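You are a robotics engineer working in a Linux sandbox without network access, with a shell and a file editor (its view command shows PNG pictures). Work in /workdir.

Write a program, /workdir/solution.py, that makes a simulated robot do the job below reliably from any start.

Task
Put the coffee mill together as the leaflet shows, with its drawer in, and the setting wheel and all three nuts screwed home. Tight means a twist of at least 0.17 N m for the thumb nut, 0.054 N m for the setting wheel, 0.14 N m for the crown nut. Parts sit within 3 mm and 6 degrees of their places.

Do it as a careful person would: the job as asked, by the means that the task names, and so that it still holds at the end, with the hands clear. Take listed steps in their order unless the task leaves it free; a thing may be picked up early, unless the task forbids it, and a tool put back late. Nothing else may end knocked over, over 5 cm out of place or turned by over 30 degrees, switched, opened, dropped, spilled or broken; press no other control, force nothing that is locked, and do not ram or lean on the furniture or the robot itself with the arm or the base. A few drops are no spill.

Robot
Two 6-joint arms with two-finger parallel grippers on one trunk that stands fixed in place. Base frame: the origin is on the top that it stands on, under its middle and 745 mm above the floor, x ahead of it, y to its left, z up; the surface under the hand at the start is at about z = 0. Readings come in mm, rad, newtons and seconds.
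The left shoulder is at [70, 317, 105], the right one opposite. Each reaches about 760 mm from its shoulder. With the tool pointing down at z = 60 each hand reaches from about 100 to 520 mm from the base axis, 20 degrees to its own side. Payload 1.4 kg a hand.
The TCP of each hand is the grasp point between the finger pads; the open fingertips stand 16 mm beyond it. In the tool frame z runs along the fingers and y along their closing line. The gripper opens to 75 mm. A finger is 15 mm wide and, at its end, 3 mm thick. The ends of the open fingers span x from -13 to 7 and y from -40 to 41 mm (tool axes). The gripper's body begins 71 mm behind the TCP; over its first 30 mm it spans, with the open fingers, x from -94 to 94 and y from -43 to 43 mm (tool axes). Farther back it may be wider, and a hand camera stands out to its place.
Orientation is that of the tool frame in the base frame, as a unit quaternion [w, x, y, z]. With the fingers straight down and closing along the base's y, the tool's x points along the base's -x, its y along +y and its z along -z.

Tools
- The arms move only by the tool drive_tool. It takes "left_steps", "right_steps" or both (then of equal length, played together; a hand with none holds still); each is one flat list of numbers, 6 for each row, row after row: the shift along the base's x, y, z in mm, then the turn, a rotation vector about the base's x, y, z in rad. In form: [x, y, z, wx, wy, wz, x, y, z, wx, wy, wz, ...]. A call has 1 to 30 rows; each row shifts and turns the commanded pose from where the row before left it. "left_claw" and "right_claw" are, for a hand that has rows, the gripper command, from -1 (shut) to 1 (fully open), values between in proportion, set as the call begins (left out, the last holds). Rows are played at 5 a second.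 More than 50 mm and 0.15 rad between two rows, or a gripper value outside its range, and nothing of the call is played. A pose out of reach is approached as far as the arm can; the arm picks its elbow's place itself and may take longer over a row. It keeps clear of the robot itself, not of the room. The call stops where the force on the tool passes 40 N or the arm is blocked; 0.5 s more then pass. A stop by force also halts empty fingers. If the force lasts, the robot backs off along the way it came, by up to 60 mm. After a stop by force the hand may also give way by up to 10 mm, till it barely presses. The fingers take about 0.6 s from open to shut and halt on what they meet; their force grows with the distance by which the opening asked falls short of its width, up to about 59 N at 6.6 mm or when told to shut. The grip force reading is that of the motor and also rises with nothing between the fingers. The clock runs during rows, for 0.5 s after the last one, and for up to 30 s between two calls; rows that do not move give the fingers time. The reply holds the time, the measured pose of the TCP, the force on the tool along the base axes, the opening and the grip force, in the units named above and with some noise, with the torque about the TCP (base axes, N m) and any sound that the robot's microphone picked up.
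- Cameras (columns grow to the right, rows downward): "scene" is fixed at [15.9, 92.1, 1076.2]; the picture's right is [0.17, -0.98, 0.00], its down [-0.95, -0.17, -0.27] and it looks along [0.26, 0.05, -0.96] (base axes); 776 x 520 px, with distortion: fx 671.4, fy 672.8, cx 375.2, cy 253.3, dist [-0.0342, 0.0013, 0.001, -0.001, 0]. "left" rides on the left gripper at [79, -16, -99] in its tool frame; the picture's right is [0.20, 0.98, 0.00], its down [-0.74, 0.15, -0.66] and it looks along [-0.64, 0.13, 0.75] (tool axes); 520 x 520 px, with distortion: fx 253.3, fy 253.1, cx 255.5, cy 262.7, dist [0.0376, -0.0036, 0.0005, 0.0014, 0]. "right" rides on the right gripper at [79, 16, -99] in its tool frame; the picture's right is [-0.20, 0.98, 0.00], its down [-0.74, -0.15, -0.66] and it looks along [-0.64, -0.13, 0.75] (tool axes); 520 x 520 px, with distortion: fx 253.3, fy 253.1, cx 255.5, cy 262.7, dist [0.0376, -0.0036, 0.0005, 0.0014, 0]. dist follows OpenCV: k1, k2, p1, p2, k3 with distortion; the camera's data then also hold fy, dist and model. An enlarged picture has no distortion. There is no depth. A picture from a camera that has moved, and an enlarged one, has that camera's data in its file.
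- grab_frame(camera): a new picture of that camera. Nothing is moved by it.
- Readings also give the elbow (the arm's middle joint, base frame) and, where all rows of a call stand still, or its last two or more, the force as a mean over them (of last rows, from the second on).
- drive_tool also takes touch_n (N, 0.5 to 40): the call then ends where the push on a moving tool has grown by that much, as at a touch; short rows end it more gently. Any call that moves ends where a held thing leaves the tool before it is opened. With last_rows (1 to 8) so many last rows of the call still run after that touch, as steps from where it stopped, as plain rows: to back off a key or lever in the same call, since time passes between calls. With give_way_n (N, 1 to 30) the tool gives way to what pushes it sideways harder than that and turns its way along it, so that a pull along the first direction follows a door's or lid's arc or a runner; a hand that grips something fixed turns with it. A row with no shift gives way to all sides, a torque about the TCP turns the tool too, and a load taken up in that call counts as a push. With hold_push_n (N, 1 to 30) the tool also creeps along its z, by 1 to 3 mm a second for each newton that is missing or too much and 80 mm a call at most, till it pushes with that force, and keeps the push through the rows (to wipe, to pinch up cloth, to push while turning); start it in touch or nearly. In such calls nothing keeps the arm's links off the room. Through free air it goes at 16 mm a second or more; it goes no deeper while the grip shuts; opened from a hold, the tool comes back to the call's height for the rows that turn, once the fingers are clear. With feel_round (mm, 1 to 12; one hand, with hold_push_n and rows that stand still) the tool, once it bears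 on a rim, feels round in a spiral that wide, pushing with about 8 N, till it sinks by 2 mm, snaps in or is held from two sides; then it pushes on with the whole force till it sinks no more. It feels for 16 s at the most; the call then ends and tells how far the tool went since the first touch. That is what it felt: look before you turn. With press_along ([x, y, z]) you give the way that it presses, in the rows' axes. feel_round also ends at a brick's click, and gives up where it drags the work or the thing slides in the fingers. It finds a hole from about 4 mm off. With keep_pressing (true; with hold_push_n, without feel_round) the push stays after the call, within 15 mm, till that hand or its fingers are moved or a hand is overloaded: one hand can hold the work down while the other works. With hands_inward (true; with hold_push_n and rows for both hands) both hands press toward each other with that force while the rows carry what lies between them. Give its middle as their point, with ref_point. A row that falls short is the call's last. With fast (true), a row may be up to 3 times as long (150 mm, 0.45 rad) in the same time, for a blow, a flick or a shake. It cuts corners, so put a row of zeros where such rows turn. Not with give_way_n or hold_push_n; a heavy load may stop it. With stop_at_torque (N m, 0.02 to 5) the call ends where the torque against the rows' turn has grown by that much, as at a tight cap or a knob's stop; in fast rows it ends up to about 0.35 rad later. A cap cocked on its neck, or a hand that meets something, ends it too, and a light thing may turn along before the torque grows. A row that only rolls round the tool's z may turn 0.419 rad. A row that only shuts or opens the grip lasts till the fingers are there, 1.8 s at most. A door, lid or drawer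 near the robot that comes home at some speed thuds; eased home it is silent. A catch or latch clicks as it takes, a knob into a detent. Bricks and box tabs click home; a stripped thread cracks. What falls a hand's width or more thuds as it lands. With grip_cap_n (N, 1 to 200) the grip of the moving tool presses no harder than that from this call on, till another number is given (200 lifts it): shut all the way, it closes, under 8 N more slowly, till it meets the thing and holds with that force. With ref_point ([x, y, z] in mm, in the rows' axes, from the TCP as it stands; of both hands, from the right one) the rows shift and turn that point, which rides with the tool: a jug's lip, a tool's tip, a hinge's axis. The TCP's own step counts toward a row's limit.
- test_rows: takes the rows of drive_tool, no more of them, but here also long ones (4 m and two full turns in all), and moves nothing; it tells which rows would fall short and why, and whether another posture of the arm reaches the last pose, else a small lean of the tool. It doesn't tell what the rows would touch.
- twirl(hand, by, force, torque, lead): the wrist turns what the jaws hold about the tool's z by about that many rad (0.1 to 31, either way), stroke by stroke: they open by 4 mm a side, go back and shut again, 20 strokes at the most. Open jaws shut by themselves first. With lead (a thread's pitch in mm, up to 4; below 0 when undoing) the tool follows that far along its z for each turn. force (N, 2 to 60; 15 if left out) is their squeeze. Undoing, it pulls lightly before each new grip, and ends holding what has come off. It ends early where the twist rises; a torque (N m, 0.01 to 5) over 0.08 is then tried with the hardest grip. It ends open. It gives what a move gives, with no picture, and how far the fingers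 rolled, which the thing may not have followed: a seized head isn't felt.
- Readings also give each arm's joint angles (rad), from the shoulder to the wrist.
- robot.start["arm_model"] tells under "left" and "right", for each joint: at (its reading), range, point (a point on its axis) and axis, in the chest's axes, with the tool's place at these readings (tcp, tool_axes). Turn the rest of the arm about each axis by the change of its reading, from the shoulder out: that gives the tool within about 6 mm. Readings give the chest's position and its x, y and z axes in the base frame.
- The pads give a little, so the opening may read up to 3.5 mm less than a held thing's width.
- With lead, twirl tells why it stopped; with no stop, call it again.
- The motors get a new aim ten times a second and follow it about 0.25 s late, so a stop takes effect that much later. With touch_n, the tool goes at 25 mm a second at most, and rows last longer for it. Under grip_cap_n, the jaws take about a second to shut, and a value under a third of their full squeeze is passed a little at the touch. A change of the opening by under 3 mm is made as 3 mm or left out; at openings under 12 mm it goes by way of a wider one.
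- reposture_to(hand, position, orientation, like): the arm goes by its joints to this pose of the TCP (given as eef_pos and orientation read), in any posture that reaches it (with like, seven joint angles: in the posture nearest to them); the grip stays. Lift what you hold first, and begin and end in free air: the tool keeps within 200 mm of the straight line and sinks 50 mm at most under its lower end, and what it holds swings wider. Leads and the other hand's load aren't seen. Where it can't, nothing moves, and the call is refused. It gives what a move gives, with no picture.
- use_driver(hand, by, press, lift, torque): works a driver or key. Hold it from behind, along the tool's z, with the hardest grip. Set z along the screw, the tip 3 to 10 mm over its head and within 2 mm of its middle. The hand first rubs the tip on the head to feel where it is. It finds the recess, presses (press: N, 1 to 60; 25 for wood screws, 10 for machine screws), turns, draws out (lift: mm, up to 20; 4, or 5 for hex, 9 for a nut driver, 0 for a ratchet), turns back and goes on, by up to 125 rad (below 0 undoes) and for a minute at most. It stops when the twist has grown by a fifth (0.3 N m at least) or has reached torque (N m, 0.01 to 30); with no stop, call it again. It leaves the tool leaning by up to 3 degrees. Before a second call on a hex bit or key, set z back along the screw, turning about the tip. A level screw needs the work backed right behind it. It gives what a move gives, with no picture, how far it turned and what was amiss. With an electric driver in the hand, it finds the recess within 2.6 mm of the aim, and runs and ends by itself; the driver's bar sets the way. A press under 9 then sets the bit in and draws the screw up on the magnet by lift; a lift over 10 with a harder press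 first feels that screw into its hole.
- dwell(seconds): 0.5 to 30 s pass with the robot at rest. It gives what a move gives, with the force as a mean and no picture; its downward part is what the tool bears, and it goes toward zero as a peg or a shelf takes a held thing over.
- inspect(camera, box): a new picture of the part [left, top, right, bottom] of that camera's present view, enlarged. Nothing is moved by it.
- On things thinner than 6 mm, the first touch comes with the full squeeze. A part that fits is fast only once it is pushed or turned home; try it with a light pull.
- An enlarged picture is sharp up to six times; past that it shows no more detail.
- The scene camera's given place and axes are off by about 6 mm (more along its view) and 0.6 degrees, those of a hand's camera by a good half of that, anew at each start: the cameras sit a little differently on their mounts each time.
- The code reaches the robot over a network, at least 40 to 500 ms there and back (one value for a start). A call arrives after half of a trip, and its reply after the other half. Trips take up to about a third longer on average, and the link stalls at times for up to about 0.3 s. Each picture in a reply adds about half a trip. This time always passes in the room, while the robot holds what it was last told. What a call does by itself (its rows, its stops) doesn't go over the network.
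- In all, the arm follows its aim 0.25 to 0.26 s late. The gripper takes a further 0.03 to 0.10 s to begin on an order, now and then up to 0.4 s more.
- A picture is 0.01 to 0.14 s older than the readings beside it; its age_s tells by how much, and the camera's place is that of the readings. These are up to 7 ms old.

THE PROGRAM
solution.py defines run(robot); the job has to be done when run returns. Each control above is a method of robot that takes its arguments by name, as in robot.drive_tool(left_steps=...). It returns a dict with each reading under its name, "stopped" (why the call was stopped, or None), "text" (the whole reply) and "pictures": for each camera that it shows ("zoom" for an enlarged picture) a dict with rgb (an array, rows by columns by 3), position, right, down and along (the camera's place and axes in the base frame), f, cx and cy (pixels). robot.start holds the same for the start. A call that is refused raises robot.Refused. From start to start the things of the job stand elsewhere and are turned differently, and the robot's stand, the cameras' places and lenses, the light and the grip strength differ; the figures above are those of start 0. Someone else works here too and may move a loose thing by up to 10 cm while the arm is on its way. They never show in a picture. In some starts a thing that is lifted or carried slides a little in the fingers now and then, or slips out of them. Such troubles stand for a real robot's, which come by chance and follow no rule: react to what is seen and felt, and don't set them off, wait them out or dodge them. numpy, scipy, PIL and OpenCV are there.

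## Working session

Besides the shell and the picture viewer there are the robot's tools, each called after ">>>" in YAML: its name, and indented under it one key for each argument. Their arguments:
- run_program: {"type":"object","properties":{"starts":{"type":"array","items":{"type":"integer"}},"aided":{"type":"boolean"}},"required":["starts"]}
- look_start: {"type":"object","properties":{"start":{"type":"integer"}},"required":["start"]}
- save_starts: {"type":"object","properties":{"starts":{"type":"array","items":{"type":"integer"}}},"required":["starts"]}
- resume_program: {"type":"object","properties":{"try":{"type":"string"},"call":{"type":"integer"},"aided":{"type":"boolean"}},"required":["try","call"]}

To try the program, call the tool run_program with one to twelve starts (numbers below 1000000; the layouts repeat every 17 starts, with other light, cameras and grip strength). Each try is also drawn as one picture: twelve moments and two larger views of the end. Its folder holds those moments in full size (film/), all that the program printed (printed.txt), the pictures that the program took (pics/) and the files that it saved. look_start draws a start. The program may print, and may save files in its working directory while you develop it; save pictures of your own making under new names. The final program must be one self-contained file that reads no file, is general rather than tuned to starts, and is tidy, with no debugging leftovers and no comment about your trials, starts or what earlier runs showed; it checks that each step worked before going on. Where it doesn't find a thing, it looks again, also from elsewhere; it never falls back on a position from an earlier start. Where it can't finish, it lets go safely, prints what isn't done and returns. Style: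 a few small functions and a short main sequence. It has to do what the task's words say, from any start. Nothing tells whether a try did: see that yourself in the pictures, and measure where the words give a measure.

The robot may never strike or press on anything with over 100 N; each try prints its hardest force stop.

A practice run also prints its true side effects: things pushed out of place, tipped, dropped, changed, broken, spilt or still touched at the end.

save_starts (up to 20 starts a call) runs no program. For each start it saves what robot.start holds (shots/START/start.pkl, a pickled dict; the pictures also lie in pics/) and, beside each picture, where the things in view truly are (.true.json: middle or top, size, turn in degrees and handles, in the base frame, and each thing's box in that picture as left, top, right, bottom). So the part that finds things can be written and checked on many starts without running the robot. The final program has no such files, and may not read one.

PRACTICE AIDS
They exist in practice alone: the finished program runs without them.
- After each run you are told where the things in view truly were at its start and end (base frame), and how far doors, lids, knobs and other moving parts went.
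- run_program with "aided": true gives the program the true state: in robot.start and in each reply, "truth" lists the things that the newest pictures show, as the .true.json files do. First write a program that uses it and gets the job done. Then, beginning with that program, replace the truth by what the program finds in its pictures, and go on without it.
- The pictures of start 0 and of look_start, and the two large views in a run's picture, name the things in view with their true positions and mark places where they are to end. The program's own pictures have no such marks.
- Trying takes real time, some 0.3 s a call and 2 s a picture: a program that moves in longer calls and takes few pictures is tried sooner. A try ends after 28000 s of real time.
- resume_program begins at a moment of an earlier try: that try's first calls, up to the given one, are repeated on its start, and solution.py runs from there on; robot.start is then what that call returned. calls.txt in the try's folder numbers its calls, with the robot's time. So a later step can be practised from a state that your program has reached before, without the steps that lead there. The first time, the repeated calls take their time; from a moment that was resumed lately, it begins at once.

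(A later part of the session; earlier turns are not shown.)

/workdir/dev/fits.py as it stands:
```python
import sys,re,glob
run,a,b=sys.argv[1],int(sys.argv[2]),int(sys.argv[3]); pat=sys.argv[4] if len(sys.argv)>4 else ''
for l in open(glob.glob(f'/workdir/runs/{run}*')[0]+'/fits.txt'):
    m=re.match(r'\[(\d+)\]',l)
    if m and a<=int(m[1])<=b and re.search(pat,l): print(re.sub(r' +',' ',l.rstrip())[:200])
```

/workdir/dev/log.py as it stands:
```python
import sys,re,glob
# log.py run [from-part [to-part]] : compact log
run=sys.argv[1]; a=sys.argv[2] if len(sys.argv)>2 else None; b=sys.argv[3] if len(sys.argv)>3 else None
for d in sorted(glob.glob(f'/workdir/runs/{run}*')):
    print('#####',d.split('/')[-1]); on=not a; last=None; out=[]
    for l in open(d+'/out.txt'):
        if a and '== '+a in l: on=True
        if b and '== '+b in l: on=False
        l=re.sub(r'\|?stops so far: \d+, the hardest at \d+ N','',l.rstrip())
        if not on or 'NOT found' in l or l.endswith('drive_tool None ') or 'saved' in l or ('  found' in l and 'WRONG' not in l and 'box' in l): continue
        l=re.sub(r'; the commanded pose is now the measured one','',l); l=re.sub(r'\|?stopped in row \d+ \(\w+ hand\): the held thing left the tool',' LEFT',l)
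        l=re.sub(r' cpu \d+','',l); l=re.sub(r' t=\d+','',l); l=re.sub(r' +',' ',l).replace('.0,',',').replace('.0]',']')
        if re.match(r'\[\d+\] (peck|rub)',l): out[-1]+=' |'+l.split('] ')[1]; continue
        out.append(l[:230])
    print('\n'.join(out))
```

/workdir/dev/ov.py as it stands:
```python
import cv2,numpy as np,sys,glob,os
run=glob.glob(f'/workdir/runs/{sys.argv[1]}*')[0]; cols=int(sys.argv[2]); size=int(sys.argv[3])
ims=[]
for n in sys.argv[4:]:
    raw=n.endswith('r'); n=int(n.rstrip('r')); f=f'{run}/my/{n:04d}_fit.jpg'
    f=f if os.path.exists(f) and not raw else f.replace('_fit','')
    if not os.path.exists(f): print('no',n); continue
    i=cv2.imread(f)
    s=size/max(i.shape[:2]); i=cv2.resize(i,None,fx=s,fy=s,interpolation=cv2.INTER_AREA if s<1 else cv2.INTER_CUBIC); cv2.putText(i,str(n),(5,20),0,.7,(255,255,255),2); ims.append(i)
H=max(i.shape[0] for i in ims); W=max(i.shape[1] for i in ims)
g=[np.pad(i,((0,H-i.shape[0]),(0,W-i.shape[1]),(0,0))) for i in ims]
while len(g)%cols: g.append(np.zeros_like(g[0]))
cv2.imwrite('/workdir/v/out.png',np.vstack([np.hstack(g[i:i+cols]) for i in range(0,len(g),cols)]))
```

View /workdir/v/out.png

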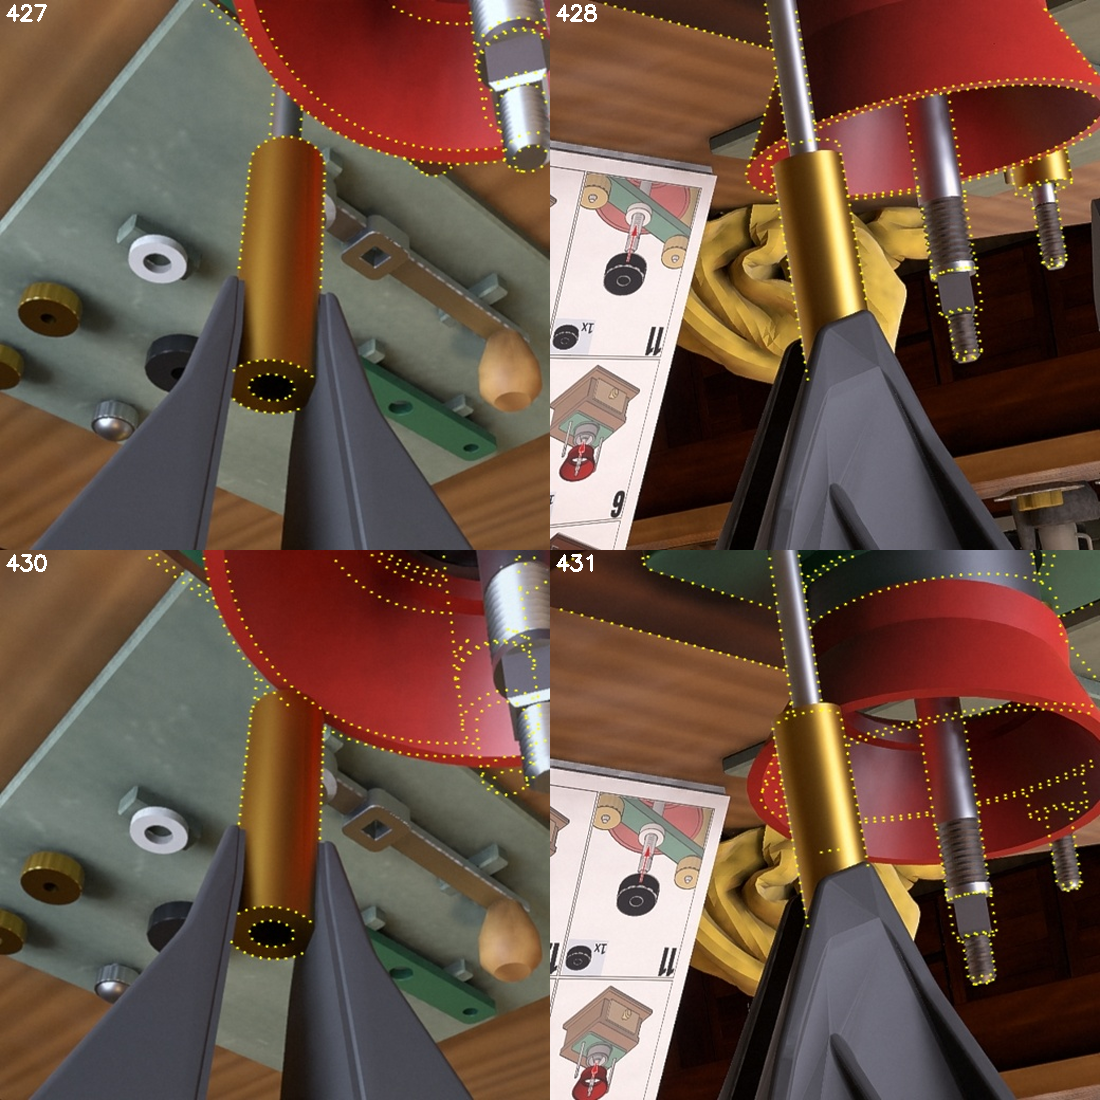

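```bash
cd /workdir && python3 dev/log.py 054_start163 drawer "burr ring" | cut -c1-230 | head -20; python3 dev/log.py 054_start163 "first thumb" | cut -c1-250 | head -16; grep "found first thumb\|found second thumb" runs/054_start163/out.txt | head -3
```

```text
##### 054_start163
[103] == drawer
[112] MOVED mill box [219. 204. 69.] [328. 96. 69.] -90.0 0
[119] box left (335,90,0.0 yaw -90.0 tilt 0.0) (334.1,93.2,-1.7 yaw -90.0 tilt 0.0)
[128] took left 16.8 r 243 spin 79 hold [ 0. 1. -1. 0. -1. 0.]
[165] sits True [ 0.2 -2.5 0.4 -1.3 -0.2 -0.5] [([1.3, -62.8, 10.8], 0, 0)]
[165] TROUBLE the drawer doesn't sit right ['attach'] [([329, 94, 31], -91, 0, [10, 51])]
[170] == drawer
[186] MOVED mill box [347. 95. 69.] [362. 94. 69.] -90.0 0
[194] sits True [-3.7 0.7 -1.6 -0. 0. -0.2] [([-1.7, -60.8, 10.8], -1, 0)]
[194] TROUBLE the drawer doesn't sit right ['attach'] [([353, 95, 31], -91, 0, [10, 51])]
[199] == drawer
[213] MOVED mill box [373. 94. 69.] [386. 93. 69.] -91.0 0
[221] sits True [-0.8 -1.3 0. 0. 0. -1. ] [([-0.4, -61.8, 10.8], -1, 0)]
[221] == burr seat
[230] MOVED mill box [389. 94. 69.] [245. 92. 69.] -91.0 0
[237] box left (230,90,0.0 yaw -90.0 tilt 0.0) (239.1,87.1,-2.5 yaw -89.9 tilt 0.0)
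[240] drawer out 2.6 [([-0.7, -62.8, 10.8], -1, 0, [10, 51])]
[251] drawer out 0.5 [([-1, -60.8, 10.8], 0, 0, [10, 51])]
[261] took left 61.4 r 155 spin 43 hold [ 0. -0. 0. -0. 0. 0.] |rub 0 |rub 0
##### 054_start163
[582] == first thumb nut
[585] >> drive_tool stopped in row 13 (left hand): the arm was blocked (arm near the other arm) stops so far: 1|stopped in row 13 (left hand): the arm was blocked (arm near the other arm)
[585] TROUBLE the left hand was stopped: stopped in row 13 (left hand): the arm was blocked (arm near the other arm) ['attach', 'fetch', 'take', 'grasp', 'approach', 'move', 'travel'] [([154, -175, 14], -88, 0, [8, 20]), ([156, -2
[586] >> drive_tool None stops so far: 1
[587] >> drive_tool None stops so far: 1
[588] >> drive_tool None stops so far: 1
[589] >> drive_tool None stops so far: 1
[592] >> drive_tool None stops so far: 1
[594] found first thumb nut [593] (154.3,-232.3,8.6 yaw 92.4 tilt 0.0) [-2, -2, 1] 0
[594] == first thumb nut
[595] >> drive_tool None stops so far: 1
[596] >> drive_tool None left hand out of reach, approached as far as the arm can: row 13 (row 13: the arm would meet the other arm; short by 5.0 mm and 0.0 rad)|stops so far: 1
[598] >> drive_tool None left hand out of reach, approached as far as the arm can: row 2 (row 2: the arm would meet the other arm; short by 23.0 mm and 0.017 rad)|stops so far: 1
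[599] >> drive_tool None left hand out of reach, approached as far as the arm can: row 1 (row 1: the arm would meet the other arm; short by 18.0 mm and 0.035 rad)|stops so far: 1
[600] >> drive_tool None left hand out of reach, approached as far as the arm can: row 1 (row 1: the arm would meet the other arm; short by 16.0 mm and 0.035 rad)|stops so far: 1
[91 t=207]   NOT found first thumb nut [80, 81]
[92 t=207]   found second thumb nut [80, 81] (152.6,-175.9,8.8 yaw 92.4 tilt 0.0) [-1, -1, 1] 0
[103 t=291]   found first thumb nut [101, 102] (155.9,-230.8,7.4 yaw 92.4 tilt 0.0) [0, -1, -1] 0
```

```bash
cd /workdir && python3 dev/log.py 054_start166 drawer "burr ring" | cut -c1-230 | head -34; python3 dev/log.py 054_start166 "crank" | cut -c1-250 | head -9
```

```text
##### 054_start166
[96] == drawer
[105] took left 3.2 r 238 spin 1 hold [ 0. -0. -1. -1. -0. 0.]
[111] put (270,450,0.0 yaw -90.0 tilt 0.0)
[120] MOVED mill box [350. -71. 69.] [329. -72. 69.] -114.0 0
[127] box right (335,-75,0.0 yaw -120.0 tilt 0.0) (345.1,-74.5,-1.6 yaw -118.9 tilt 0.0)
[135] took left 16.6 r 235 spin 39 hold [ 0. 0. -0. 1. -0. 1.]
[172] sits True [ 0.3 -2.5 0.6 -1.1 -0.5 -0.5] [([0.7, -62.5, 10.8], 0, 0)]
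[172] TROUBLE the drawer doesn't sit right ['attach'] [([324, -73, 31], -119, 0, [10, 51])]
[178] == drawer
[190] MOVED mill box [338. -80. 69.] [348. -85. 69.] -119.0 0
[196] sits True [-2.7 8.6 -3. -0.8 1.6 2.6] [([0.4, -62.5, 10.8], 0, 0)]
[196] TROUBLE the drawer doesn't sit right ['attach'] [([334, -78, 31], -118, 0, [10, 51])]
[204] == drawer
[204] TROUBLE the drawer is out of reach ['attach', 'take_again'] [([334, -78, 31], -118, 0, [10, 51])]
[215] sits True [ 1. -2.6 0.4 -1.5 0.1 0.9] [([0.4, -62.5, 10.8], 0, 0)]
[215] == drawer
[227] MOVED mill box [348. -85. 69.] [355. -89. 69.] -118.0 0
[230] MOVED mill box [355. -89. 69.] [367. -95. 69.] -117.0 0
[238] sits True [ 0.7 -1.3 0. 0. 0. 0.2] [([1, -62, 10.8], 0, 0)]
[238] == burr seat
[246] MOVED mill box [369. -96. 69.] [255. -71. 69.] 146.0 0
[254] TROUBLE the box isn't where it was ['attach', 'draw_near', 'move_box', 'slide_box', 'sight'] [([271, 171, 21], -7, 0, [16, 25])]
[264] found burr seat [263] (280.8,170.1,14.2 yaw 172.6 tilt 0.0) [10, -1, -2] -0
[264] == burr seat
[273] MOVED mill box [249. -64. 69.] [243. -75. 69.] 104.0 0
[280] box right (230,-90,0.0 yaw 90.0 tilt 0.0) (240.8,-79.3,-1.7 yaw 99.6 tilt 0.0)
[289] MOVED mill box [238. -78. 69.] [241. -86. 69.] 93.0 0
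[296] box right (230,-90,0.0 yaw 90.0 tilt 0.0) (239.6,-88.2,-1.7 yaw 90.3 tilt 0.0)
[300] drawer out 4.6 [([-1, -65.8, 10.8], -1, 0, [10, 51])]
[311] drawer out 6.8 [([-1.2, -60.8, 10.8], 0, 0, [10, 51])]
[322] drawer out 6.9 [([-1.2, -60.8, 10.8], 0, 0, [10, 51])]
[334] drawer out 6.8 [([-0.2, -60.8, 10.8], 0, 0, [10, 51])]
[341] TROUBLE the drawer doesn't stay shut ['attach', 'close_drawer'] [([271, 171, 21], -7, 0, [16, 25])]
##### 054_start166
[1039] == crank
[1058] took right 19.6 r 250 spin 7 hold [ 0. 0. -1. 0. -0. -0.]
[1061] >> drive_tool None heard: thud
[1062] DROPPED crank [ 297. -172. 174.]
[1062] TROUBLE dropped ['attach', 'present'] [([345, -189, 16], 30, 94, [-1, 33])]
[1072] found crank [1069] (345.6,-213.1,20.4 yaw 33.9 tilt 94.0) [9. 2. 2.] true tilt 94
[1072] == crank
[1078] TROUBLE the crank is out of reach ['attach', 'fetch', 'pass_on'] [([345, -189, 16], 30, 94, [-1, 33])]
```

```bash
cd /workdir && python3 dev/log.py 054_start160 drawer "burr ring" | cut -c1-230 | head -24; python3 dev/log.py 054_start160 "second pillar" | cut -c1-250 | head -10
```

```text
##### 054_start160
[96] == drawer
[105] MOVED mill box [377. 193. 69.] [340. 124. 69.] -91.0 0
[112] box left (335,120,0.0 yaw -90.0 tilt 0.0) (335.6,121.3,0.9 yaw -89.9 tilt 0.0)
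[120] TROUBLE the drawer isn't seen between the fingers ['attach', 'slide_in', 'take', 'check_hold'] [([287, 515, 29], -96, 0, [8, 49])]
[121] >> drive_tool LEFT LEFT
[126] == drawer
[132] TROUBLE the drawer has slipped ['attach', 'slide_in', 'check_hold', 'held'] [([287, 515, 29], -96, 0, [8, 49])]
[161] found drawer [160] (260.8,523.4,7.8 yaw -96.2 tilt 0.0) [12, 4, -1] -0
[161] == drawer
[169] took left 16.8 r 269 spin 62 hold [ 0. -0. -1. 0. 0. -1.]
[209] sits True [ 1. -1.2 0. 0. 0. -0.5] [([1.2, -60.8, 10.8], 0, 0)]
[209] == burr seat
[219] MOVED mill box [349. 115. 69.] [277. 118. 69.] -83.0 0
[220] MOVED mill box [277. 118. 69.] [268. 116. 69.] -82.0 0
[222] MOVED mill box [267. 116. 69.] [252. 114. 69.] -82.0 0
[226] box left (245,120,0.0 yaw -80.0 tilt 0.0) (253,118.9,1.1 yaw -81.1 tilt 0.0)
[229] drawer out 4.0 [([-0.4, -64, 10.8], 0, 0, [10, 51])]
[240] drawer out 0.5 [([-1, -60.9, 10.8], 0, 0, [10, 51])]
[248] took left 61.5 r 233 spin 27 hold [ 0. 0. -0. 0. 0. -0.] |rub 0
[285] sits True [ -0.5 -0.5 0. 0. 0. 180. ] [([-0.9, -0.3, 62.5], 0, 0)]
##### 054_start160
[470] == second pillar
[480] took left 12.2 r 415 spin 3 hold [-1. 0. 0. 0. -0. -0.]
[482] >> drive_tool LEFT heard: thud LEFT
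[482] TROUBLE the left hand was stopped: LEFT ['attach', 'present', 'move', 'travel'] [([255, 165, 92], -153, 0, [67, 118]), ([351, 113, 25], -148, 0, [0, 51])]
[511] found second pillar [506, 507] (640.9,462.7,4.3 yaw 86.6 tilt 20.0) [290, 350, 5] 0 WRONG
[511] == second pillar
[511] TROUBLE the second pillar is out of reach ['attach', 'fetch', 'pass_on'] [([255, 165, 92], -153, 0, [67, 118]), ([351, 113, 25], -148, 0, [0, 51])]
[560] found second pillar [556] (638,435.8,23.1 yaw 65.2 tilt 90.0) [298. 346. -2.] true tilt 0 WRONG
[560] == second pillar
```

```bash
cd /workdir && python3 dev/log.py 054_start162 "spindle" | cut -c1-200 | grep -v "None stops" | head -90
```

```text
##### 054_start162
[262] == spindle
[274] took left 9.0 r 373 spin 9 hold [-0. -0. -0. 0. -0. -1.]
[278] DROPPED spindle [382. 227. 149.]
[278] TROUBLE dropped ['attach', 'present'] [([310, 243, 10], -101, 98, [-12, 32])]
[324] found spindle [319, 320] (41,-395.1,38.2 yaw -175.1 tilt 98.0) [-310. -642. 22.] true tilt 98 WRONG
[324] == spindle
[324] TROUBLE the spindle is out of reach ['attach', 'fetch', 'pass_on'] [([310, 243, 10], -101, 98, [-12, 32])]
[344] found spindle [340] (489.8,-647.8,19.9 yaw -155.9 tilt 97.3) [ 139. -897. 5.] true tilt 98 WRONG
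[344] == spindle
[347] TROUBLE the spindle isn't where it was ['attach', 'fetch', 'pass_on', 'put_aside', 'take', 'grasp', 'approach', 'sight'] [([310, 243, 10], -101, 98, [-12, 32])]
[373] found spindle [369] (339.8,237,33.6 yaw 179.5 tilt 92.9) [-11. 1. 21.] true tilt 98 WRONG
[373] == spindle
[381] took left 8.6 r 243 spin 1 hold [ 1. 0. -2. -0. 1. -0.]
[404] sits True [ -1. 0.3 0. 0. 0. 120.5] [([-1, 0.5, 69.5], -148, 0)]
[404] == hopper
[412] took right 2.9 r 374 spin 10 hold [-0. -1. -1. -1. -1. -4.]
[440] sits True [ -0.1 0.4 0. -0. -0. -119.7] [([0, 0.5, 81], 60, 0)]
[440] == first pillar
[450] took left 12.2 r 438 spin 2 hold [-1. 0. -2. 0. -0. 0.]
[480] sits True [ -0.2 0.2 0. 0. 0. 118.3] [([-50, 0.5, 66.6], -54, 0), ([-404, 191.5, 7.6], 3, 0)]
[480] == second pillar
[492] took left 12.2 r 415 spin 3 hold [-1. 0. -1. 0. -0. 0.] |rub 1 |rub 2 |peck 116.8
[543] sits True [-0.3 -0.1 0. 0. 0. 88.7] [([-50, 0.5, 66.6], -54, 0), ([49, -0.5, 66.6], -84, 0)]
[543] == bridge
[551] took left 19.4 r 503 spin 50 hold [-1. -0. -2. 1. 1. 0.]
[555] DROPPED bridge [319. 5. 174.]
[555] TROUBLE dropped ['attach', 'present'] [([325, -41, 26], -47, 172, [16, 36])]
[563] found box [559] (227.2,101.4,-2.5 yaw 89.8 tilt 0.0) [0, 0, -2] 180 WRONG
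[566] found bridge [565] (329.3,-45.8,13.0 yaw 133.7 tilt 3.9) [ 4. -5. -10.] true tilt 172
[566] == bridge
[576] took right 19.4 r 364 spin 90 hold [-1. 0. -0. -0. -0. -0.] |peck 140.7 |rub 0 |rub 1 |rub 2
[625] sits True [ 0.4 -0.1 0. 0. 0. 0.1] [([0, 0.5, 118], 0, 180)]
[625] == first thumb nut
[636] took left 22.3 r 473 spin 8 hold [ 1. 1. 2. 0. -0. 0.]
[639] MOVED thrust washer [257. -81. 18.] [211. -9. 10.] 129.0 0
[639] >> drive_tool None heard: thud
[640] DROPPED first thumb nut [248. -60. 148.]
[640] TROUBLE dropped ['attach', 'present'] [([254, -32, 14], 58, 180, [8, 20]), ([244, -197, 14], -89, 0, [8, 20])]
[648] found box [644] (227.2,101.4,-2.5 yaw 89.8 tilt 0.0) [0, 0, -2] 180 WRONG
[651] found first thumb nut [650] (254.2,-31.1,17.6 yaw 23.1 tilt 177.2) [ 0. 1. -2.] true tilt 180
[651] == first thumb nut
[664] took right 22.0 r 305 spin 22 hold [-1. -2. -4. -0. -0. 0.]
[671] put (210,-270,15.4 yaw -90.0 tilt 90.0)
[674] TROUBLE the first thumb nut isn't where it was ['attach', 'fetch', 'pass_on', 'put_aside', 'take', 'grasp', 'approach', 'sight'] [([210, -267, 23], 62, 90, [6, 40]), ([244, -197, 14], -89, 0, [8
[682] found box [678] (226.9,101.9,-2.5 yaw 89.8 tilt 0.0) [-1, 1, -3] 180 WRONG
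[697] found first thumb nut [696] (183.4,-250.3,20.0 yaw 0.0 tilt 180.0) [-27. 17. -9.] true tilt 90 WRONG
[697] == first thumb nut
[712] took left 22.0 r 565 spin 12 hold [ 2. 0. -3. 0. 3. 0.]
[723] put (135,540,15.4 yaw -30.0 tilt 90.0)
[733] >> drive_tool stopped in row 1 (left hand): the force on the tool passed its limit at 46 N (the readings are from after the stop) |stopped in row 1 (left hand): the force on the tool passed its 
[738] MOVED burr board [344. 454. 11.] [339. 444. 11.] -86.0 0
[738] TROUBLE the fingers missed the first thumb nut ['attach', 'fetch', 'pass_on', 'put_aside', 'take', 'grasp'] [([140, 536, 12], -122, 90, [-5, 28]), ([244, -197, 14], -89, 0, [8, 20])]
[746] found box [742] (227.4,101.7,-2.3 yaw 89.7 tilt 0.0) [0, 1, -2] 180 WRONG
[750] found first thumb nut [749] (138.6,539.6,12.9 yaw -31.7 tilt 90.0) [4. 0. 1.] true tilt 90
[750] == first thumb nut
[759] >> drive_tool stopped in row 1 (left hand): the force on the tool passed its limit at 47 N (the readings are from after the stop) |stopped in row 1 (left hand): the force on the tool passed its 
[764] TROUBLE the fingers missed the first thumb nut ['attach', 'fetch', 'pass_on', 'put_aside', 'take', 'grasp'] [([149, 543, 12], -125, 90, [-5, 28]), ([244, -197, 14], -89, 0, [8, 20])]
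[772] found box [768] (226.8,102.4,-2.0 yaw 90.1 tilt 0.0) [-1, 1, -2] -180 WRONG
[776] found first thumb nut [775] (148,547.3,12.8 yaw -34.4 tilt 90.0) [4. 1. 1.] true tilt 90
[776] == first thumb nut
[784] >> drive_tool stopped in row 1 (left hand): the force on the tool passed its limit at 44 N (the readings are from after the stop) |stopped in row 1 (left hand): the force on the tool passed its 
[790] TROUBLE the fingers missed the first thumb nut ['attach', 'fetch', 'pass_on', 'put_aside', 'take', 'grasp'] [([150, 545, 12], -124, 90, [-5, 28]), ([244, -197, 14], -89, 0, [8, 20])]
[798] found box [794] (227.6,102,-2.5 yaw 89.8 tilt 0.0) [0, 1, -3] 180 WRONG
[802] found first thumb nut [801] (148.4,550.2,12.8 yaw -34.0 tilt 90.0) [3. 2. 1.] true tilt 90
[802] == first thumb nut
[810] >> drive_tool stopped in row 1 (left hand): the force on the tool passed its limit at 46 N (the readings are from after the stop) |stopped in row 1 (left hand): the force on the tool passed its 
[813] MOVED burr board [339. 445. 11.] [347. 458. 11.] -87.0 0
[816] TROUBLE the fingers missed the first thumb nut ['attach', 'fetch', 'pass_on', 'put_aside', 'take', 'grasp'] [([156, 546, 12], -116, 90, [-5, 28]), ([244, -197, 14], -89, 0, [8, 20])]
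[824] found box [820] (227.1,101.5,-2.4 yaw 89.7 tilt 0.0) [0, 0, -2] 180 WRONG
[828] found first thumb nut [827] (154.8,549.7,12.6 yaw -25.7 tilt 90.0) [4. 1. 1.] true tilt 90
[828] == first thumb nut
[833] >> drive_tool stopped in row 6 (left hand): the force on the tool passed its limit at 40 N (the readings are from after the stop) |stopped in row 6 (left hand): the force on the tool passed its 
[840] took left 22.0 r 264 spin 92 hold [-8. -0. 0. 1. 1. 0.]
[847] put (135,540,5.3 yaw 0.0 tilt 0.0)
[856] took left 23.4 r 245 spin 12 hold [-0. -1. -1. -1. 0. 0.]
[938] >> drive_tool stopped in row 18 (left hand): the torque grew by the amount asked |stopped in row 18 (left hand): the torque grew by the amount asked
[942] tighten True 123.3 [-172, 1] [-148]
[946] sits True [ 0.2 0.2 -0.3 -0. -0. -179.5] [([50, -0.5, 123], -172, 0), ([298, 16.5, 8], 1, 0)]
[946] == second thumb nut
[956] took left 22.3 r 527 spin 10 hold [ 1. 1. -0. -1. -0. 0.]
[1041] >> drive_tool stopped in row 17 (left hand): the torque grew by the amount asked |stopped in row 17 (left hand): the torque grew by the amount asked
[1045] tighten True 123.4 [-171, 53] [-147]
[1049] sits True [ 0.3 0.1 -0.1 0. 0. 59.4] [([49.9, -0.6, 123], -171, 0), ([-50.1, -0.4, 123], 53, 0)]
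[1049] == thrust washer
[1067] TROUBLE the fingers missed the thrust washer ['attach', 'fetch', 'take', 'grasp'] [([211, -9, 10], 129, 0, [8, 12])]
[1075] found box [1071] (227.7,101.3,-2.7 yaw 89.4 tilt 0.0) [-1, 0, -3] -180 WRONG
[1078] found thrust washer [1077] (210.3,-10.4,7.6 yaw 90.9 tilt 0.0) [-1, -1, 0] 0
[1078] == thrust washer
[1091] took left 20.2 r 338 spin 50 hold [-0. -0. 2. -0. -1. 0.] |rub 0
```

```bash
cd /workdir && python3 dev/fits.py 054_start166 298 360 "drawer_gap" | cut -c1-200; grep "drawer out" runs/054_start166/out.txt | tail -3; python3 dev/fits.py 054_start162 1400 1530 "drawer_gap" | cut -c1-200; python3 dev/ov.py 054_start166 2 600 300 311 311r 334
```

```text
[300] fit drawer_gap [300] drawer 0.71/95 [-0.4 -0.4 0.2 0. 0. -1. ] box 0.82/589 [-0. -0.2 -0.6 0.3 0.3 0. ]
[311] fit drawer_gap [311] drawer 0.43/125 [-0.1 0.5 -0.1 0. -0. 0.2] box 0.81/566 [ 0. -0.3 -0.3 0.2 0.1 0. ]
[322] fit drawer_gap [322] drawer 0.40/128 [-0. 0.3 -0.1 0. -0. 0.1] box 0.81/562 [ 0.1 -0.4 -0.2 0.2 0.2 0. ]
[334] fit drawer_gap [334] drawer 0.40/121 [-0. 0.7 -0.2 -0. 0. 0.2] box 0.81/559 [ 0.1 -0.3 -0.2 0.2 0.2 0. ]
[353] fit drawer_gap [353] drawer 0.49/126 [-0.6 0.1 -0. 0. 0. -0.1] box 0.81/566 [-0.5 0. -0. 0.2 0.2 0.1]
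[353 t=702]   drawer out 6.9 [([-0.2, -60.8, 10.8], 0.0, 0, [10.0, 51.0])]
[364 t=723]   drawer out 6.8 [([-0.2, -60.8, 10.8], 0.0, 0, [10.0, 51.0])]
[377 t=743]   drawer out 1.1 [([-0.2, -60.8, 10.8], 0.0, 0, [10.0, 51.0])]
[1485] fit drawer_gap [1485] drawer 0.24/184 [-0.3 0.4 0.1 -0.1 0. -0.5] - 0.72/810 [-0.5 0.7 -0.4 -0.1 0.2 -0.1]
[1497] fit drawer_gap [1497] drawer 0.56/180 [-0.4 0.4 0.1 0. 0.1 0.4] - 0.72/785 [-0.9 0.8 -0.6 -0.1 0.2 -0.1]
[1507] fit drawer_gap [1507] drawer 0.56/179 [-0.4 -0.3 -0.1 0. 0.1 0.3] - 0.71/789 [-0.9 0.8 -0.7 -0.1 0.2 -0.1]
[1518] fit drawer_gap [1518] drawer 0.55/180 [-0.4 -0. -0. -0. 0. 0.4] - 0.71/798 [-0.8 0.8 -1.2 -0.2 0.2 -0.1]
```

View /workdir/v/out.png

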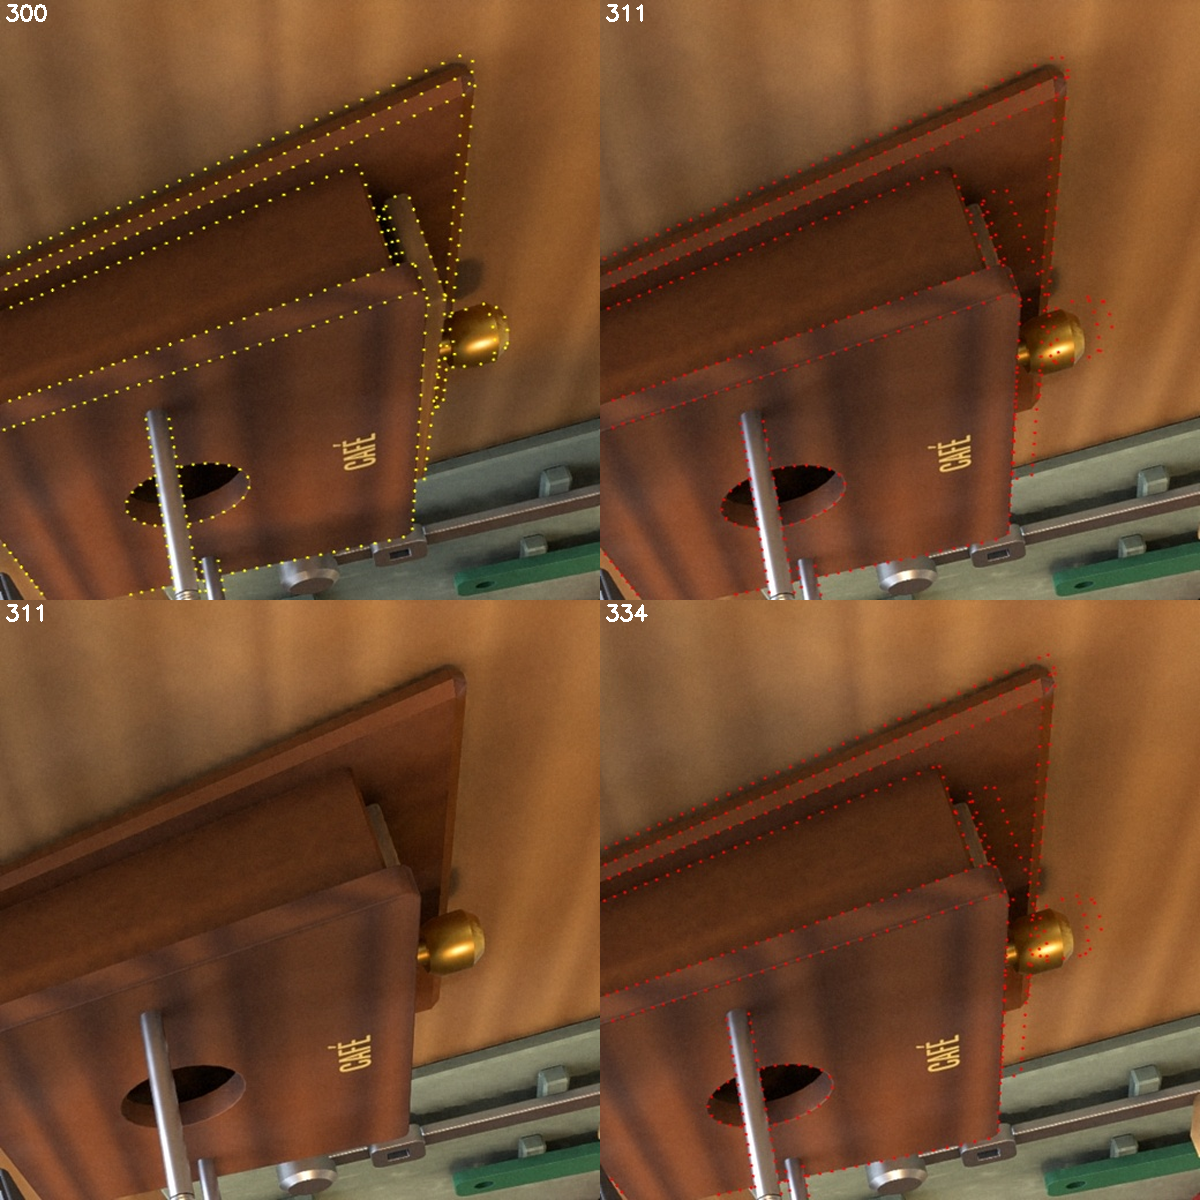

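```bash
cd /workdir && sed -n 1,254p src/c_vision.py
```

```text
# ---------------------------------------------------------------- fitting models to pictures

class View:
    """An undistorted picture, with the pose of its camera."""

    def __init__(self, picture, pose):
        self.rgb, self.pose = picture["rgb"], pose
        self.f, self.centre = picture["f"], np.array([picture["cx"], picture["cy"]])
        self.size = np.array(self.rgb.shape[1::-1])
        self.smooth = cv2.GaussianBlur(np.log(self.rgb.astype(np.float32) + 30), (0, 0), 0.9)
        self.maps = {}

    def pixels(self, points):
        local = apply(inv(self.pose), points)
        return self.f * local[..., :2] / np.maximum(local[..., 2:], 1e-3) + self.centre

    def holds(self, pixels, margin=3):
        return ((pixels > margin) & (pixels < self.size - 1 - margin)).all(-1)

    def on_plane(self, pixels, z):
        rays = np.insert((pixels - self.centre) / self.f, 2, 1, axis=-1) @ self.pose[:3, :3].T
        return self.pose[:3, 3] + rays * (z - self.pose[2, 3]) / rays[..., 2:]

    def hidden(self, points, meshes):
        """Which of the points lie behind a face of the meshes."""
        eye = self.pose[:3, 3]
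        rays = (points - eye) * (1 - 0.7 / norm(points - eye))[:, None]
        hidden = np.zeros(len(points), bool)
        pixels = self.pixels(points)
        for mesh in meshes:
            corners = self.pixels(mesh.points)
            near = np.flatnonzero(~hidden & (pixels >= corners.min(0)).all(1) & (pixels <= corners.max(0)).all(1))
            if not len(near):
                continue
            depth = ((mesh.points[mesh.quads[:, 0]] - eye) * mesh.normals).sum(1)
            quads = mesh.points[mesh.quads[depth < 0]] - eye
            sides = np.cross(quads, np.roll(quads, -1, 1))
            behind = rays[near] @ mesh.normals[depth < 0].T < depth[depth < 0]
            for k in range(4):
                behind &= rays[near] @ sides[:, k].T <= 1e-6
            hidden[near] = behind.any(1)
        return hidden

    def contour(self, mesh, others=(), spacing=5):
        """Points along the visible edges of a mesh, and the edges' directions."""
        eye = self.pose[:3, 3]
        front = ((mesh.points[mesh.quads[:, 0]] - eye) * mesh.normals).sum(1) < 0
        left, right = front[mesh.edges[:, 2]], front[mesh.edges[:, 3]]
        edges = mesh.edges[(left != right) | (mesh.sharp & left)]
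        start, run = mesh.points[edges[:, 0]], mesh.points[edges[:, 1]] - mesh.points[edges[:, 0]]
        middle = start + run / 2 - eye
        lengths = self.f * norm(np.cross(run, middle)) / norm(middle) ** 2 / spacing
        ends = np.cumsum(lengths)
        marks = np.arange(0.5, min(ends[-1], 9000))
        edge = np.searchsorted(ends, marks)
        points = start[edge] + run[edge] * (1 - (ends[edge] - marks) / lengths[edge])[:, None]
        keep = self.holds(self.pixels(points))
        keep[keep] = ~self.hidden(points[keep], [mesh, *others])
        return points[keep], (run[edge] / norm(run[edge])[:, None])[keep]

    def normals(self, points, directions):
        along = self.pixels(points + 0.05 * directions) - self.pixels(points)
        return along[..., ::-1] * [-1, 1] / (norm(along)[..., None] + 1e-12)

    def edges_across(self, pixels, normals, reach):
        """Offsets and strengths (0 to 1) of the clearest edges along each normal."""
        steps = np.arange(-reach - 2, reach + 3)
        lines = pixels[:, None] + steps[:, None] * normals[:, None]
        profile = sum(cv2.remap(self.smooth, (lines + side * normals[:, None, ::-1] * [1, -1]).astype(np.float32),
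                                None, cv2.INTER_LINEAR, borderMode=cv2.BORDER_REPLICATE) for side in (-2, 0, 2)) / 3
        slope = norm(profile[:, 2:] - profile[:, :-2])
        before, here, after = slope[:, :-2], slope[:, 1:-1], slope[:, 2:]
        offsets = steps[2:-2] + 0.5 * (after - before) / np.maximum(2 * here - before - after, 1e-6)
        peaks = np.where((here >= before) & (here > after), here, 0)
        best = np.argsort(-peaks, 1)[:, :4]
        peaks = np.take_along_axis(peaks, best, 1)
        strength = peaks ** 2 / (peaks ** 2 + 0.06 ** 2) * np.sqrt(peaks / (peaks[:, :1] + 1e-9))
        return np.clip(np.take_along_axis(offsets, best, 1), -reach - 1, reach + 1), strength

    def edge_maps(self, blur):
        """For eight directions, how near each pixel is to an edge of that direction, less what clutter would give."""
        if blur not in self.maps:
            image = cv2.GaussianBlur(self.smooth, (0, 0), 0.8)
            dx, dy = (cv2.Sobel(image, cv2.CV_32F, *order) for order in ((1, 0), (0, 1)))
            channel = np.argmax(dx * dx + dy * dy, 2)[..., None]
            dx, dy = (np.take_along_axis(d, channel, 2)[..., 0] for d in (dx, dy))
            edges = cv2.Canny((dx * 1000).astype(np.int16), (dy * 1000).astype(np.int16), 70, 150, L2gradient=True) > 0
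            angle = np.degrees(np.arctan2(dy, dx))
            maps = []
            for k in range(8):
                off = ~(edges & (abs(wrap(angle - 22.5 * k, 180)) < 22))
                near = np.exp(-0.5 * (np.minimum(cv2.distanceTransform(off.astype(np.uint8), cv2.DIST_L2, 3), 99)
                                      / blur) ** 2)
                maps.append(near - 0.7 * cv2.blur(near, (int(10 * blur), int(10 * blur))))
            self.maps[blur] = np.array(maps)
        return self.maps[blur]

    def match(self, points, directions, shifts, blur, mask=None):
        """How well a contour lies on the picture's edges when shifted by each of the shifts, or rows of shifts."""
        normals = self.normals(points, directions)
        bins = np.round(np.degrees(np.arctan2(normals[:, 1], normals[:, 0])) / 22.5).astype(int) % 8
        to_local = self.pose[:3, :3].astype(np.float32)
        local = np.float32((points - self.pose[:3, 3]) @ to_local) + np.float32(shifts @ to_local).reshape(len(shifts), -1, 3)
        pixels = np.rint(self.f * local[..., :2] / np.maximum(local[..., 2:], 1) + self.centre).astype(int)
        u, v = np.moveaxis(np.clip(pixels, 0, self.size - 1), -1, 0)
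        return (self.edge_maps(blur)[bins, v, u] * self.holds(pixels) * (1 if mask is None else mask[v, u])).sum(1)

    def score(self, mesh, others=()):
        """How well a mesh's contour lies on the picture's edges."""
        points, directions = self.contour(mesh, others, 9)
        return self.match(points, directions, np.zeros((1, 3)), 3)[0] / np.sqrt(len(points) + 1)

    def covered(self, *meshes):
        """Which pixels the meshes cover."""
        mask = np.zeros(self.rgb.shape[:2], np.uint8)
        for mesh in meshes:
            ahead = (apply(inv(self.pose), mesh.points)[mesh.quads, 2] > 5).all(1)
            for quad in np.int32(self.pixels(mesh.points)[mesh.quads[ahead]]):
                cv2.fillConvexPoly(mask, quad, 1)
        return mask > 0

    def tints(self):
        """For each pixel, the logarithms of red over green, of blue over green and of the brightness."""
        mixes = np.float32([[1, 0, 1 / 3], [-1, -1, 1 / 3], [0, 1, 1 / 3]])
        return np.log(cv2.blur(self.rgb, (3, 3)) + np.float32(8)) @ mixes

    def tint_of(self, mesh, others):
        tints = self.tints()[self.covered(mesh) & ~self.covered(*others)]
        return np.median(tints, 0) if len(tints) else np.zeros(3)


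def likeness(tints, tint):
    return np.exp(-0.5 * norm((tints - tint) / [0.2, 0.25, 0.55]) ** 2)


def edge_terms(view, mesh, others, reach):
    """Contour points, how their pixel offsets depend on their shifts, and the edges near them."""
    points, directions = view.contour(mesh, others)
    if not len(points):
        return points, points, np.zeros((0, 4)), np.zeros((0, 4))
    pixels, normals = view.pixels(points), view.normals(points, directions)
    depth = apply(inv(view.pose), points)[:, 2:]
    pull = np.c_[normals * view.f, -(normals * (pixels - view.centre)).sum(1)] / depth @ view.pose[:3, :3].T
    return points, pull, *view.edges_across(pixels, normals, reach)


def settle_edges(slopes, offsets, strengths, stiffness, rest, widths):
    """The step that brings the contour points onto edges, held by a spring toward the step `rest`."""
    step = np.zeros(slopes.shape[1])
    for width in widths:
        misses = offsets - (slopes @ step)[:, None]
        weights = strengths * np.exp(-0.5 * (misses / width) ** 2)
        weights /= (weights.sum(1, keepdims=True) + 0.15) * 8 * width ** 2
        firmness = slopes.T @ (slopes * weights.sum(1)[:, None]) + stiffness
        step = np.linalg.solve(firmness, slopes.T @ (weights * offsets).sum(1) + stiffness @ rest)
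    support = (strengths * (abs(offsets - (slopes @ step)[:, None]) < 1.6)).max(1)
    return step, support, firmness


class Guess:
    """A mesh at a pose that may be off by `slack` along and about the axes (mm, degrees).

    A fit refines the pose and sets `support`, the share of the visible contour that lies on edges, `seen`, the number
    of contour points, and `firmness`, the inverse of the pose's covariance.
    """

    def __init__(self, mesh, pose, slack, axes=np.eye(3)):
        self.mesh, self.pose, self.first = mesh, pose, pose
        turned = np.kron(np.eye(2), axes)
        self.stiffness = turned @ np.diag(1 / np.r_[slack[:3], np.radians(slack[3:])] ** 2) @ turned.T
        self.support, self.seen, self.firmness = 0.0, 0, self.stiffness


def fit(views, guesses, others=(), reaches=(12, 5, 3)):
    """Fits meshes to the edges in pictures, and returns the first. Further views move a little to agree with the first."""
    eyes = [Guess(None, view.pose, [1e-3] * 6 if view is views[0] else [2, 2, 2, 0.3, 0.3, 0.3]) for view in views]
    unknowns = guesses + eyes
    for reach in reaches:
        placed, terms = [guess.mesh.moved(guess.pose) for guess in guesses], []
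        for eye, view in enumerate(views, len(guesses)):
            for index, mesh in enumerate(placed):
                points, pull, *edges = edge_terms(view, mesh, [*others, *placed[:index], *placed[index + 1:]], reach)
                slopes = np.zeros((len(points), len(unknowns), 6))
                for column, sign in ((index, 1), (eye, -1)):
                    slopes[:, column] = sign * np.c_[pull, np.cross(points - unknowns[column].pose[:3, 3], pull)]
                terms.append((np.full(len(points), index), slopes.reshape(len(points), 6 * len(unknowns)), *edges))
        owners, *terms = map(np.concatenate, zip(*terms))
        step, support, firmness = settle_edges(
            *terms, block_diag(*[guess.stiffness for guess in unknowns]),
            np.concatenate([gap(guess.pose, guess.first) for guess in unknowns]),
            np.geomspace(reach / 2, max(reach / 6, 0.8), 8))
        for index, guess in enumerate(unknowns):
            own = slice(6 * index, 6 * index + 6)
            guess.pose, guess.firmness, guess.seen = nudge(guess.pose, step[own]), firmness[own, own], sum(owners == index)
            guess.support = support[owners == index].sum() / max(guess.seen, 15)
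        for view, eye in zip(views, eyes):
            view.pose = eye.pose
    return guesses[0]


def best_of(guesses):
    return max(guesses, key=lambda guess: guess.support)


def slide(view, mesh, pose, reach, others=(), axes=None, yaws=(0,)):
    """Shifts a mesh by up to `reach`, across the view or along two axes, and turns it, to where its contour fits best."""
    pixel = norm(pose[:3, 3] - view.pose[:3, 3]) / view.f
    stride = max(2, reach / pixel / 40)
    steps = np.arange(-reach, reach, stride * pixel)
    shifts = np.stack(np.meshgrid(steps, steps), -1).reshape(-1, 2) @ (view.pose if axes is None else axes)[:3, :2].T
    best = (0, pose)
    for yaw in yaws:
        points, directions = view.contour(mesh.moved(pose @ at(yaw=yaw)), others, spacing=9)
        if len(points) >= 8:
            scores = view.match(points, directions, shifts, 3 if stride < 4 else 5) / np.sqrt(len(points))
            best = max(best, (scores.max(), at(*shifts[scores.argmax()]) @ pose @ at(yaw=yaw)), key=lambda pair: pair[0])
    return best[1]


def search(view, mesh, tint, rest, symmetry, others):
    """Where on the table a mesh may be, as (score, pose); rest is how it lies there, but for its place and turn."""
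    eye, side = view.pose[:3, 3], view.pose[2, 3] / 4
    coloured = cv2.dilate(likeness(view.tints(), tint) * ~view.covered(*others), np.ones((9, 9)))
    cells = np.mgrid[slice(*TABLE[0], side), slice(*TABLE[1], side), 0:1].reshape(3, -1).T
    found = []
    for cell in cells[view.holds(view.pixels(cells), -20) & (norm(cells - eye) < 2.2 * eye[2])]:
        pixel = norm(cell - eye) / view.f
        size = norm(np.ptp(mesh.points, axis=0)) / pixel
        blur = int(np.clip(size / 30, 2, 5))
        steps = np.arange(-side / 2, side / 2 + blur * pixel, blur * pixel)
        shifts = np.stack(np.meshgrid(steps, steps, [0]), -1).reshape(-1, 3)
        best = (0, None)
        for yaw in np.arange(0, symmetry, np.clip(280 * blur / size, 4, 15)) if symmetry > ROUND else [0]:
            pose = at(*cell, yaw) @ rest
            points, directions = view.contour(mesh.moved(pose), spacing=np.clip(size / 12, 3, 12))
            if len(points) > 15:
                scores = view.match(points, directions, shifts, blur, coloured) / (len(points) + 15)
                best = max(best, (scores.max(), at(*shifts[scores.argmax()]) @ pose), key=lambda pair: pair[0])
        if best[0] > 0.1:
            found.append(best)
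    return found


def swivel(view, mesh, pose, others=()):
    """Turns a mesh about the camera, by up to 9 degrees about each of its axes, to where its contour fits best."""
    eye, best = view.pose[:3, 3], (0, np.zeros(3))
    points, directions = view.contour(mesh.moved(pose), others, spacing=9)
    for twist in np.arange(-9, 9.1, 1.5):
        turns = np.radians(np.insert(np.mgrid[-9:9.1:0.5, -9:9.1:0.5].reshape(2, -1).T, 2, twist, 1)) @ view.pose[:3, :3].T
        scores = view.match(points, directions, np.cross(turns[:, None], points - eye), 5) * (1 - 5 * norm(turns) ** 2)
        best = max(best, (scores.max(), turns[scores.argmax()]), key=lambda pair: pair[0])
    return at(*eye) @ turn(best[1]) @ at(*-eye) @ pose
```

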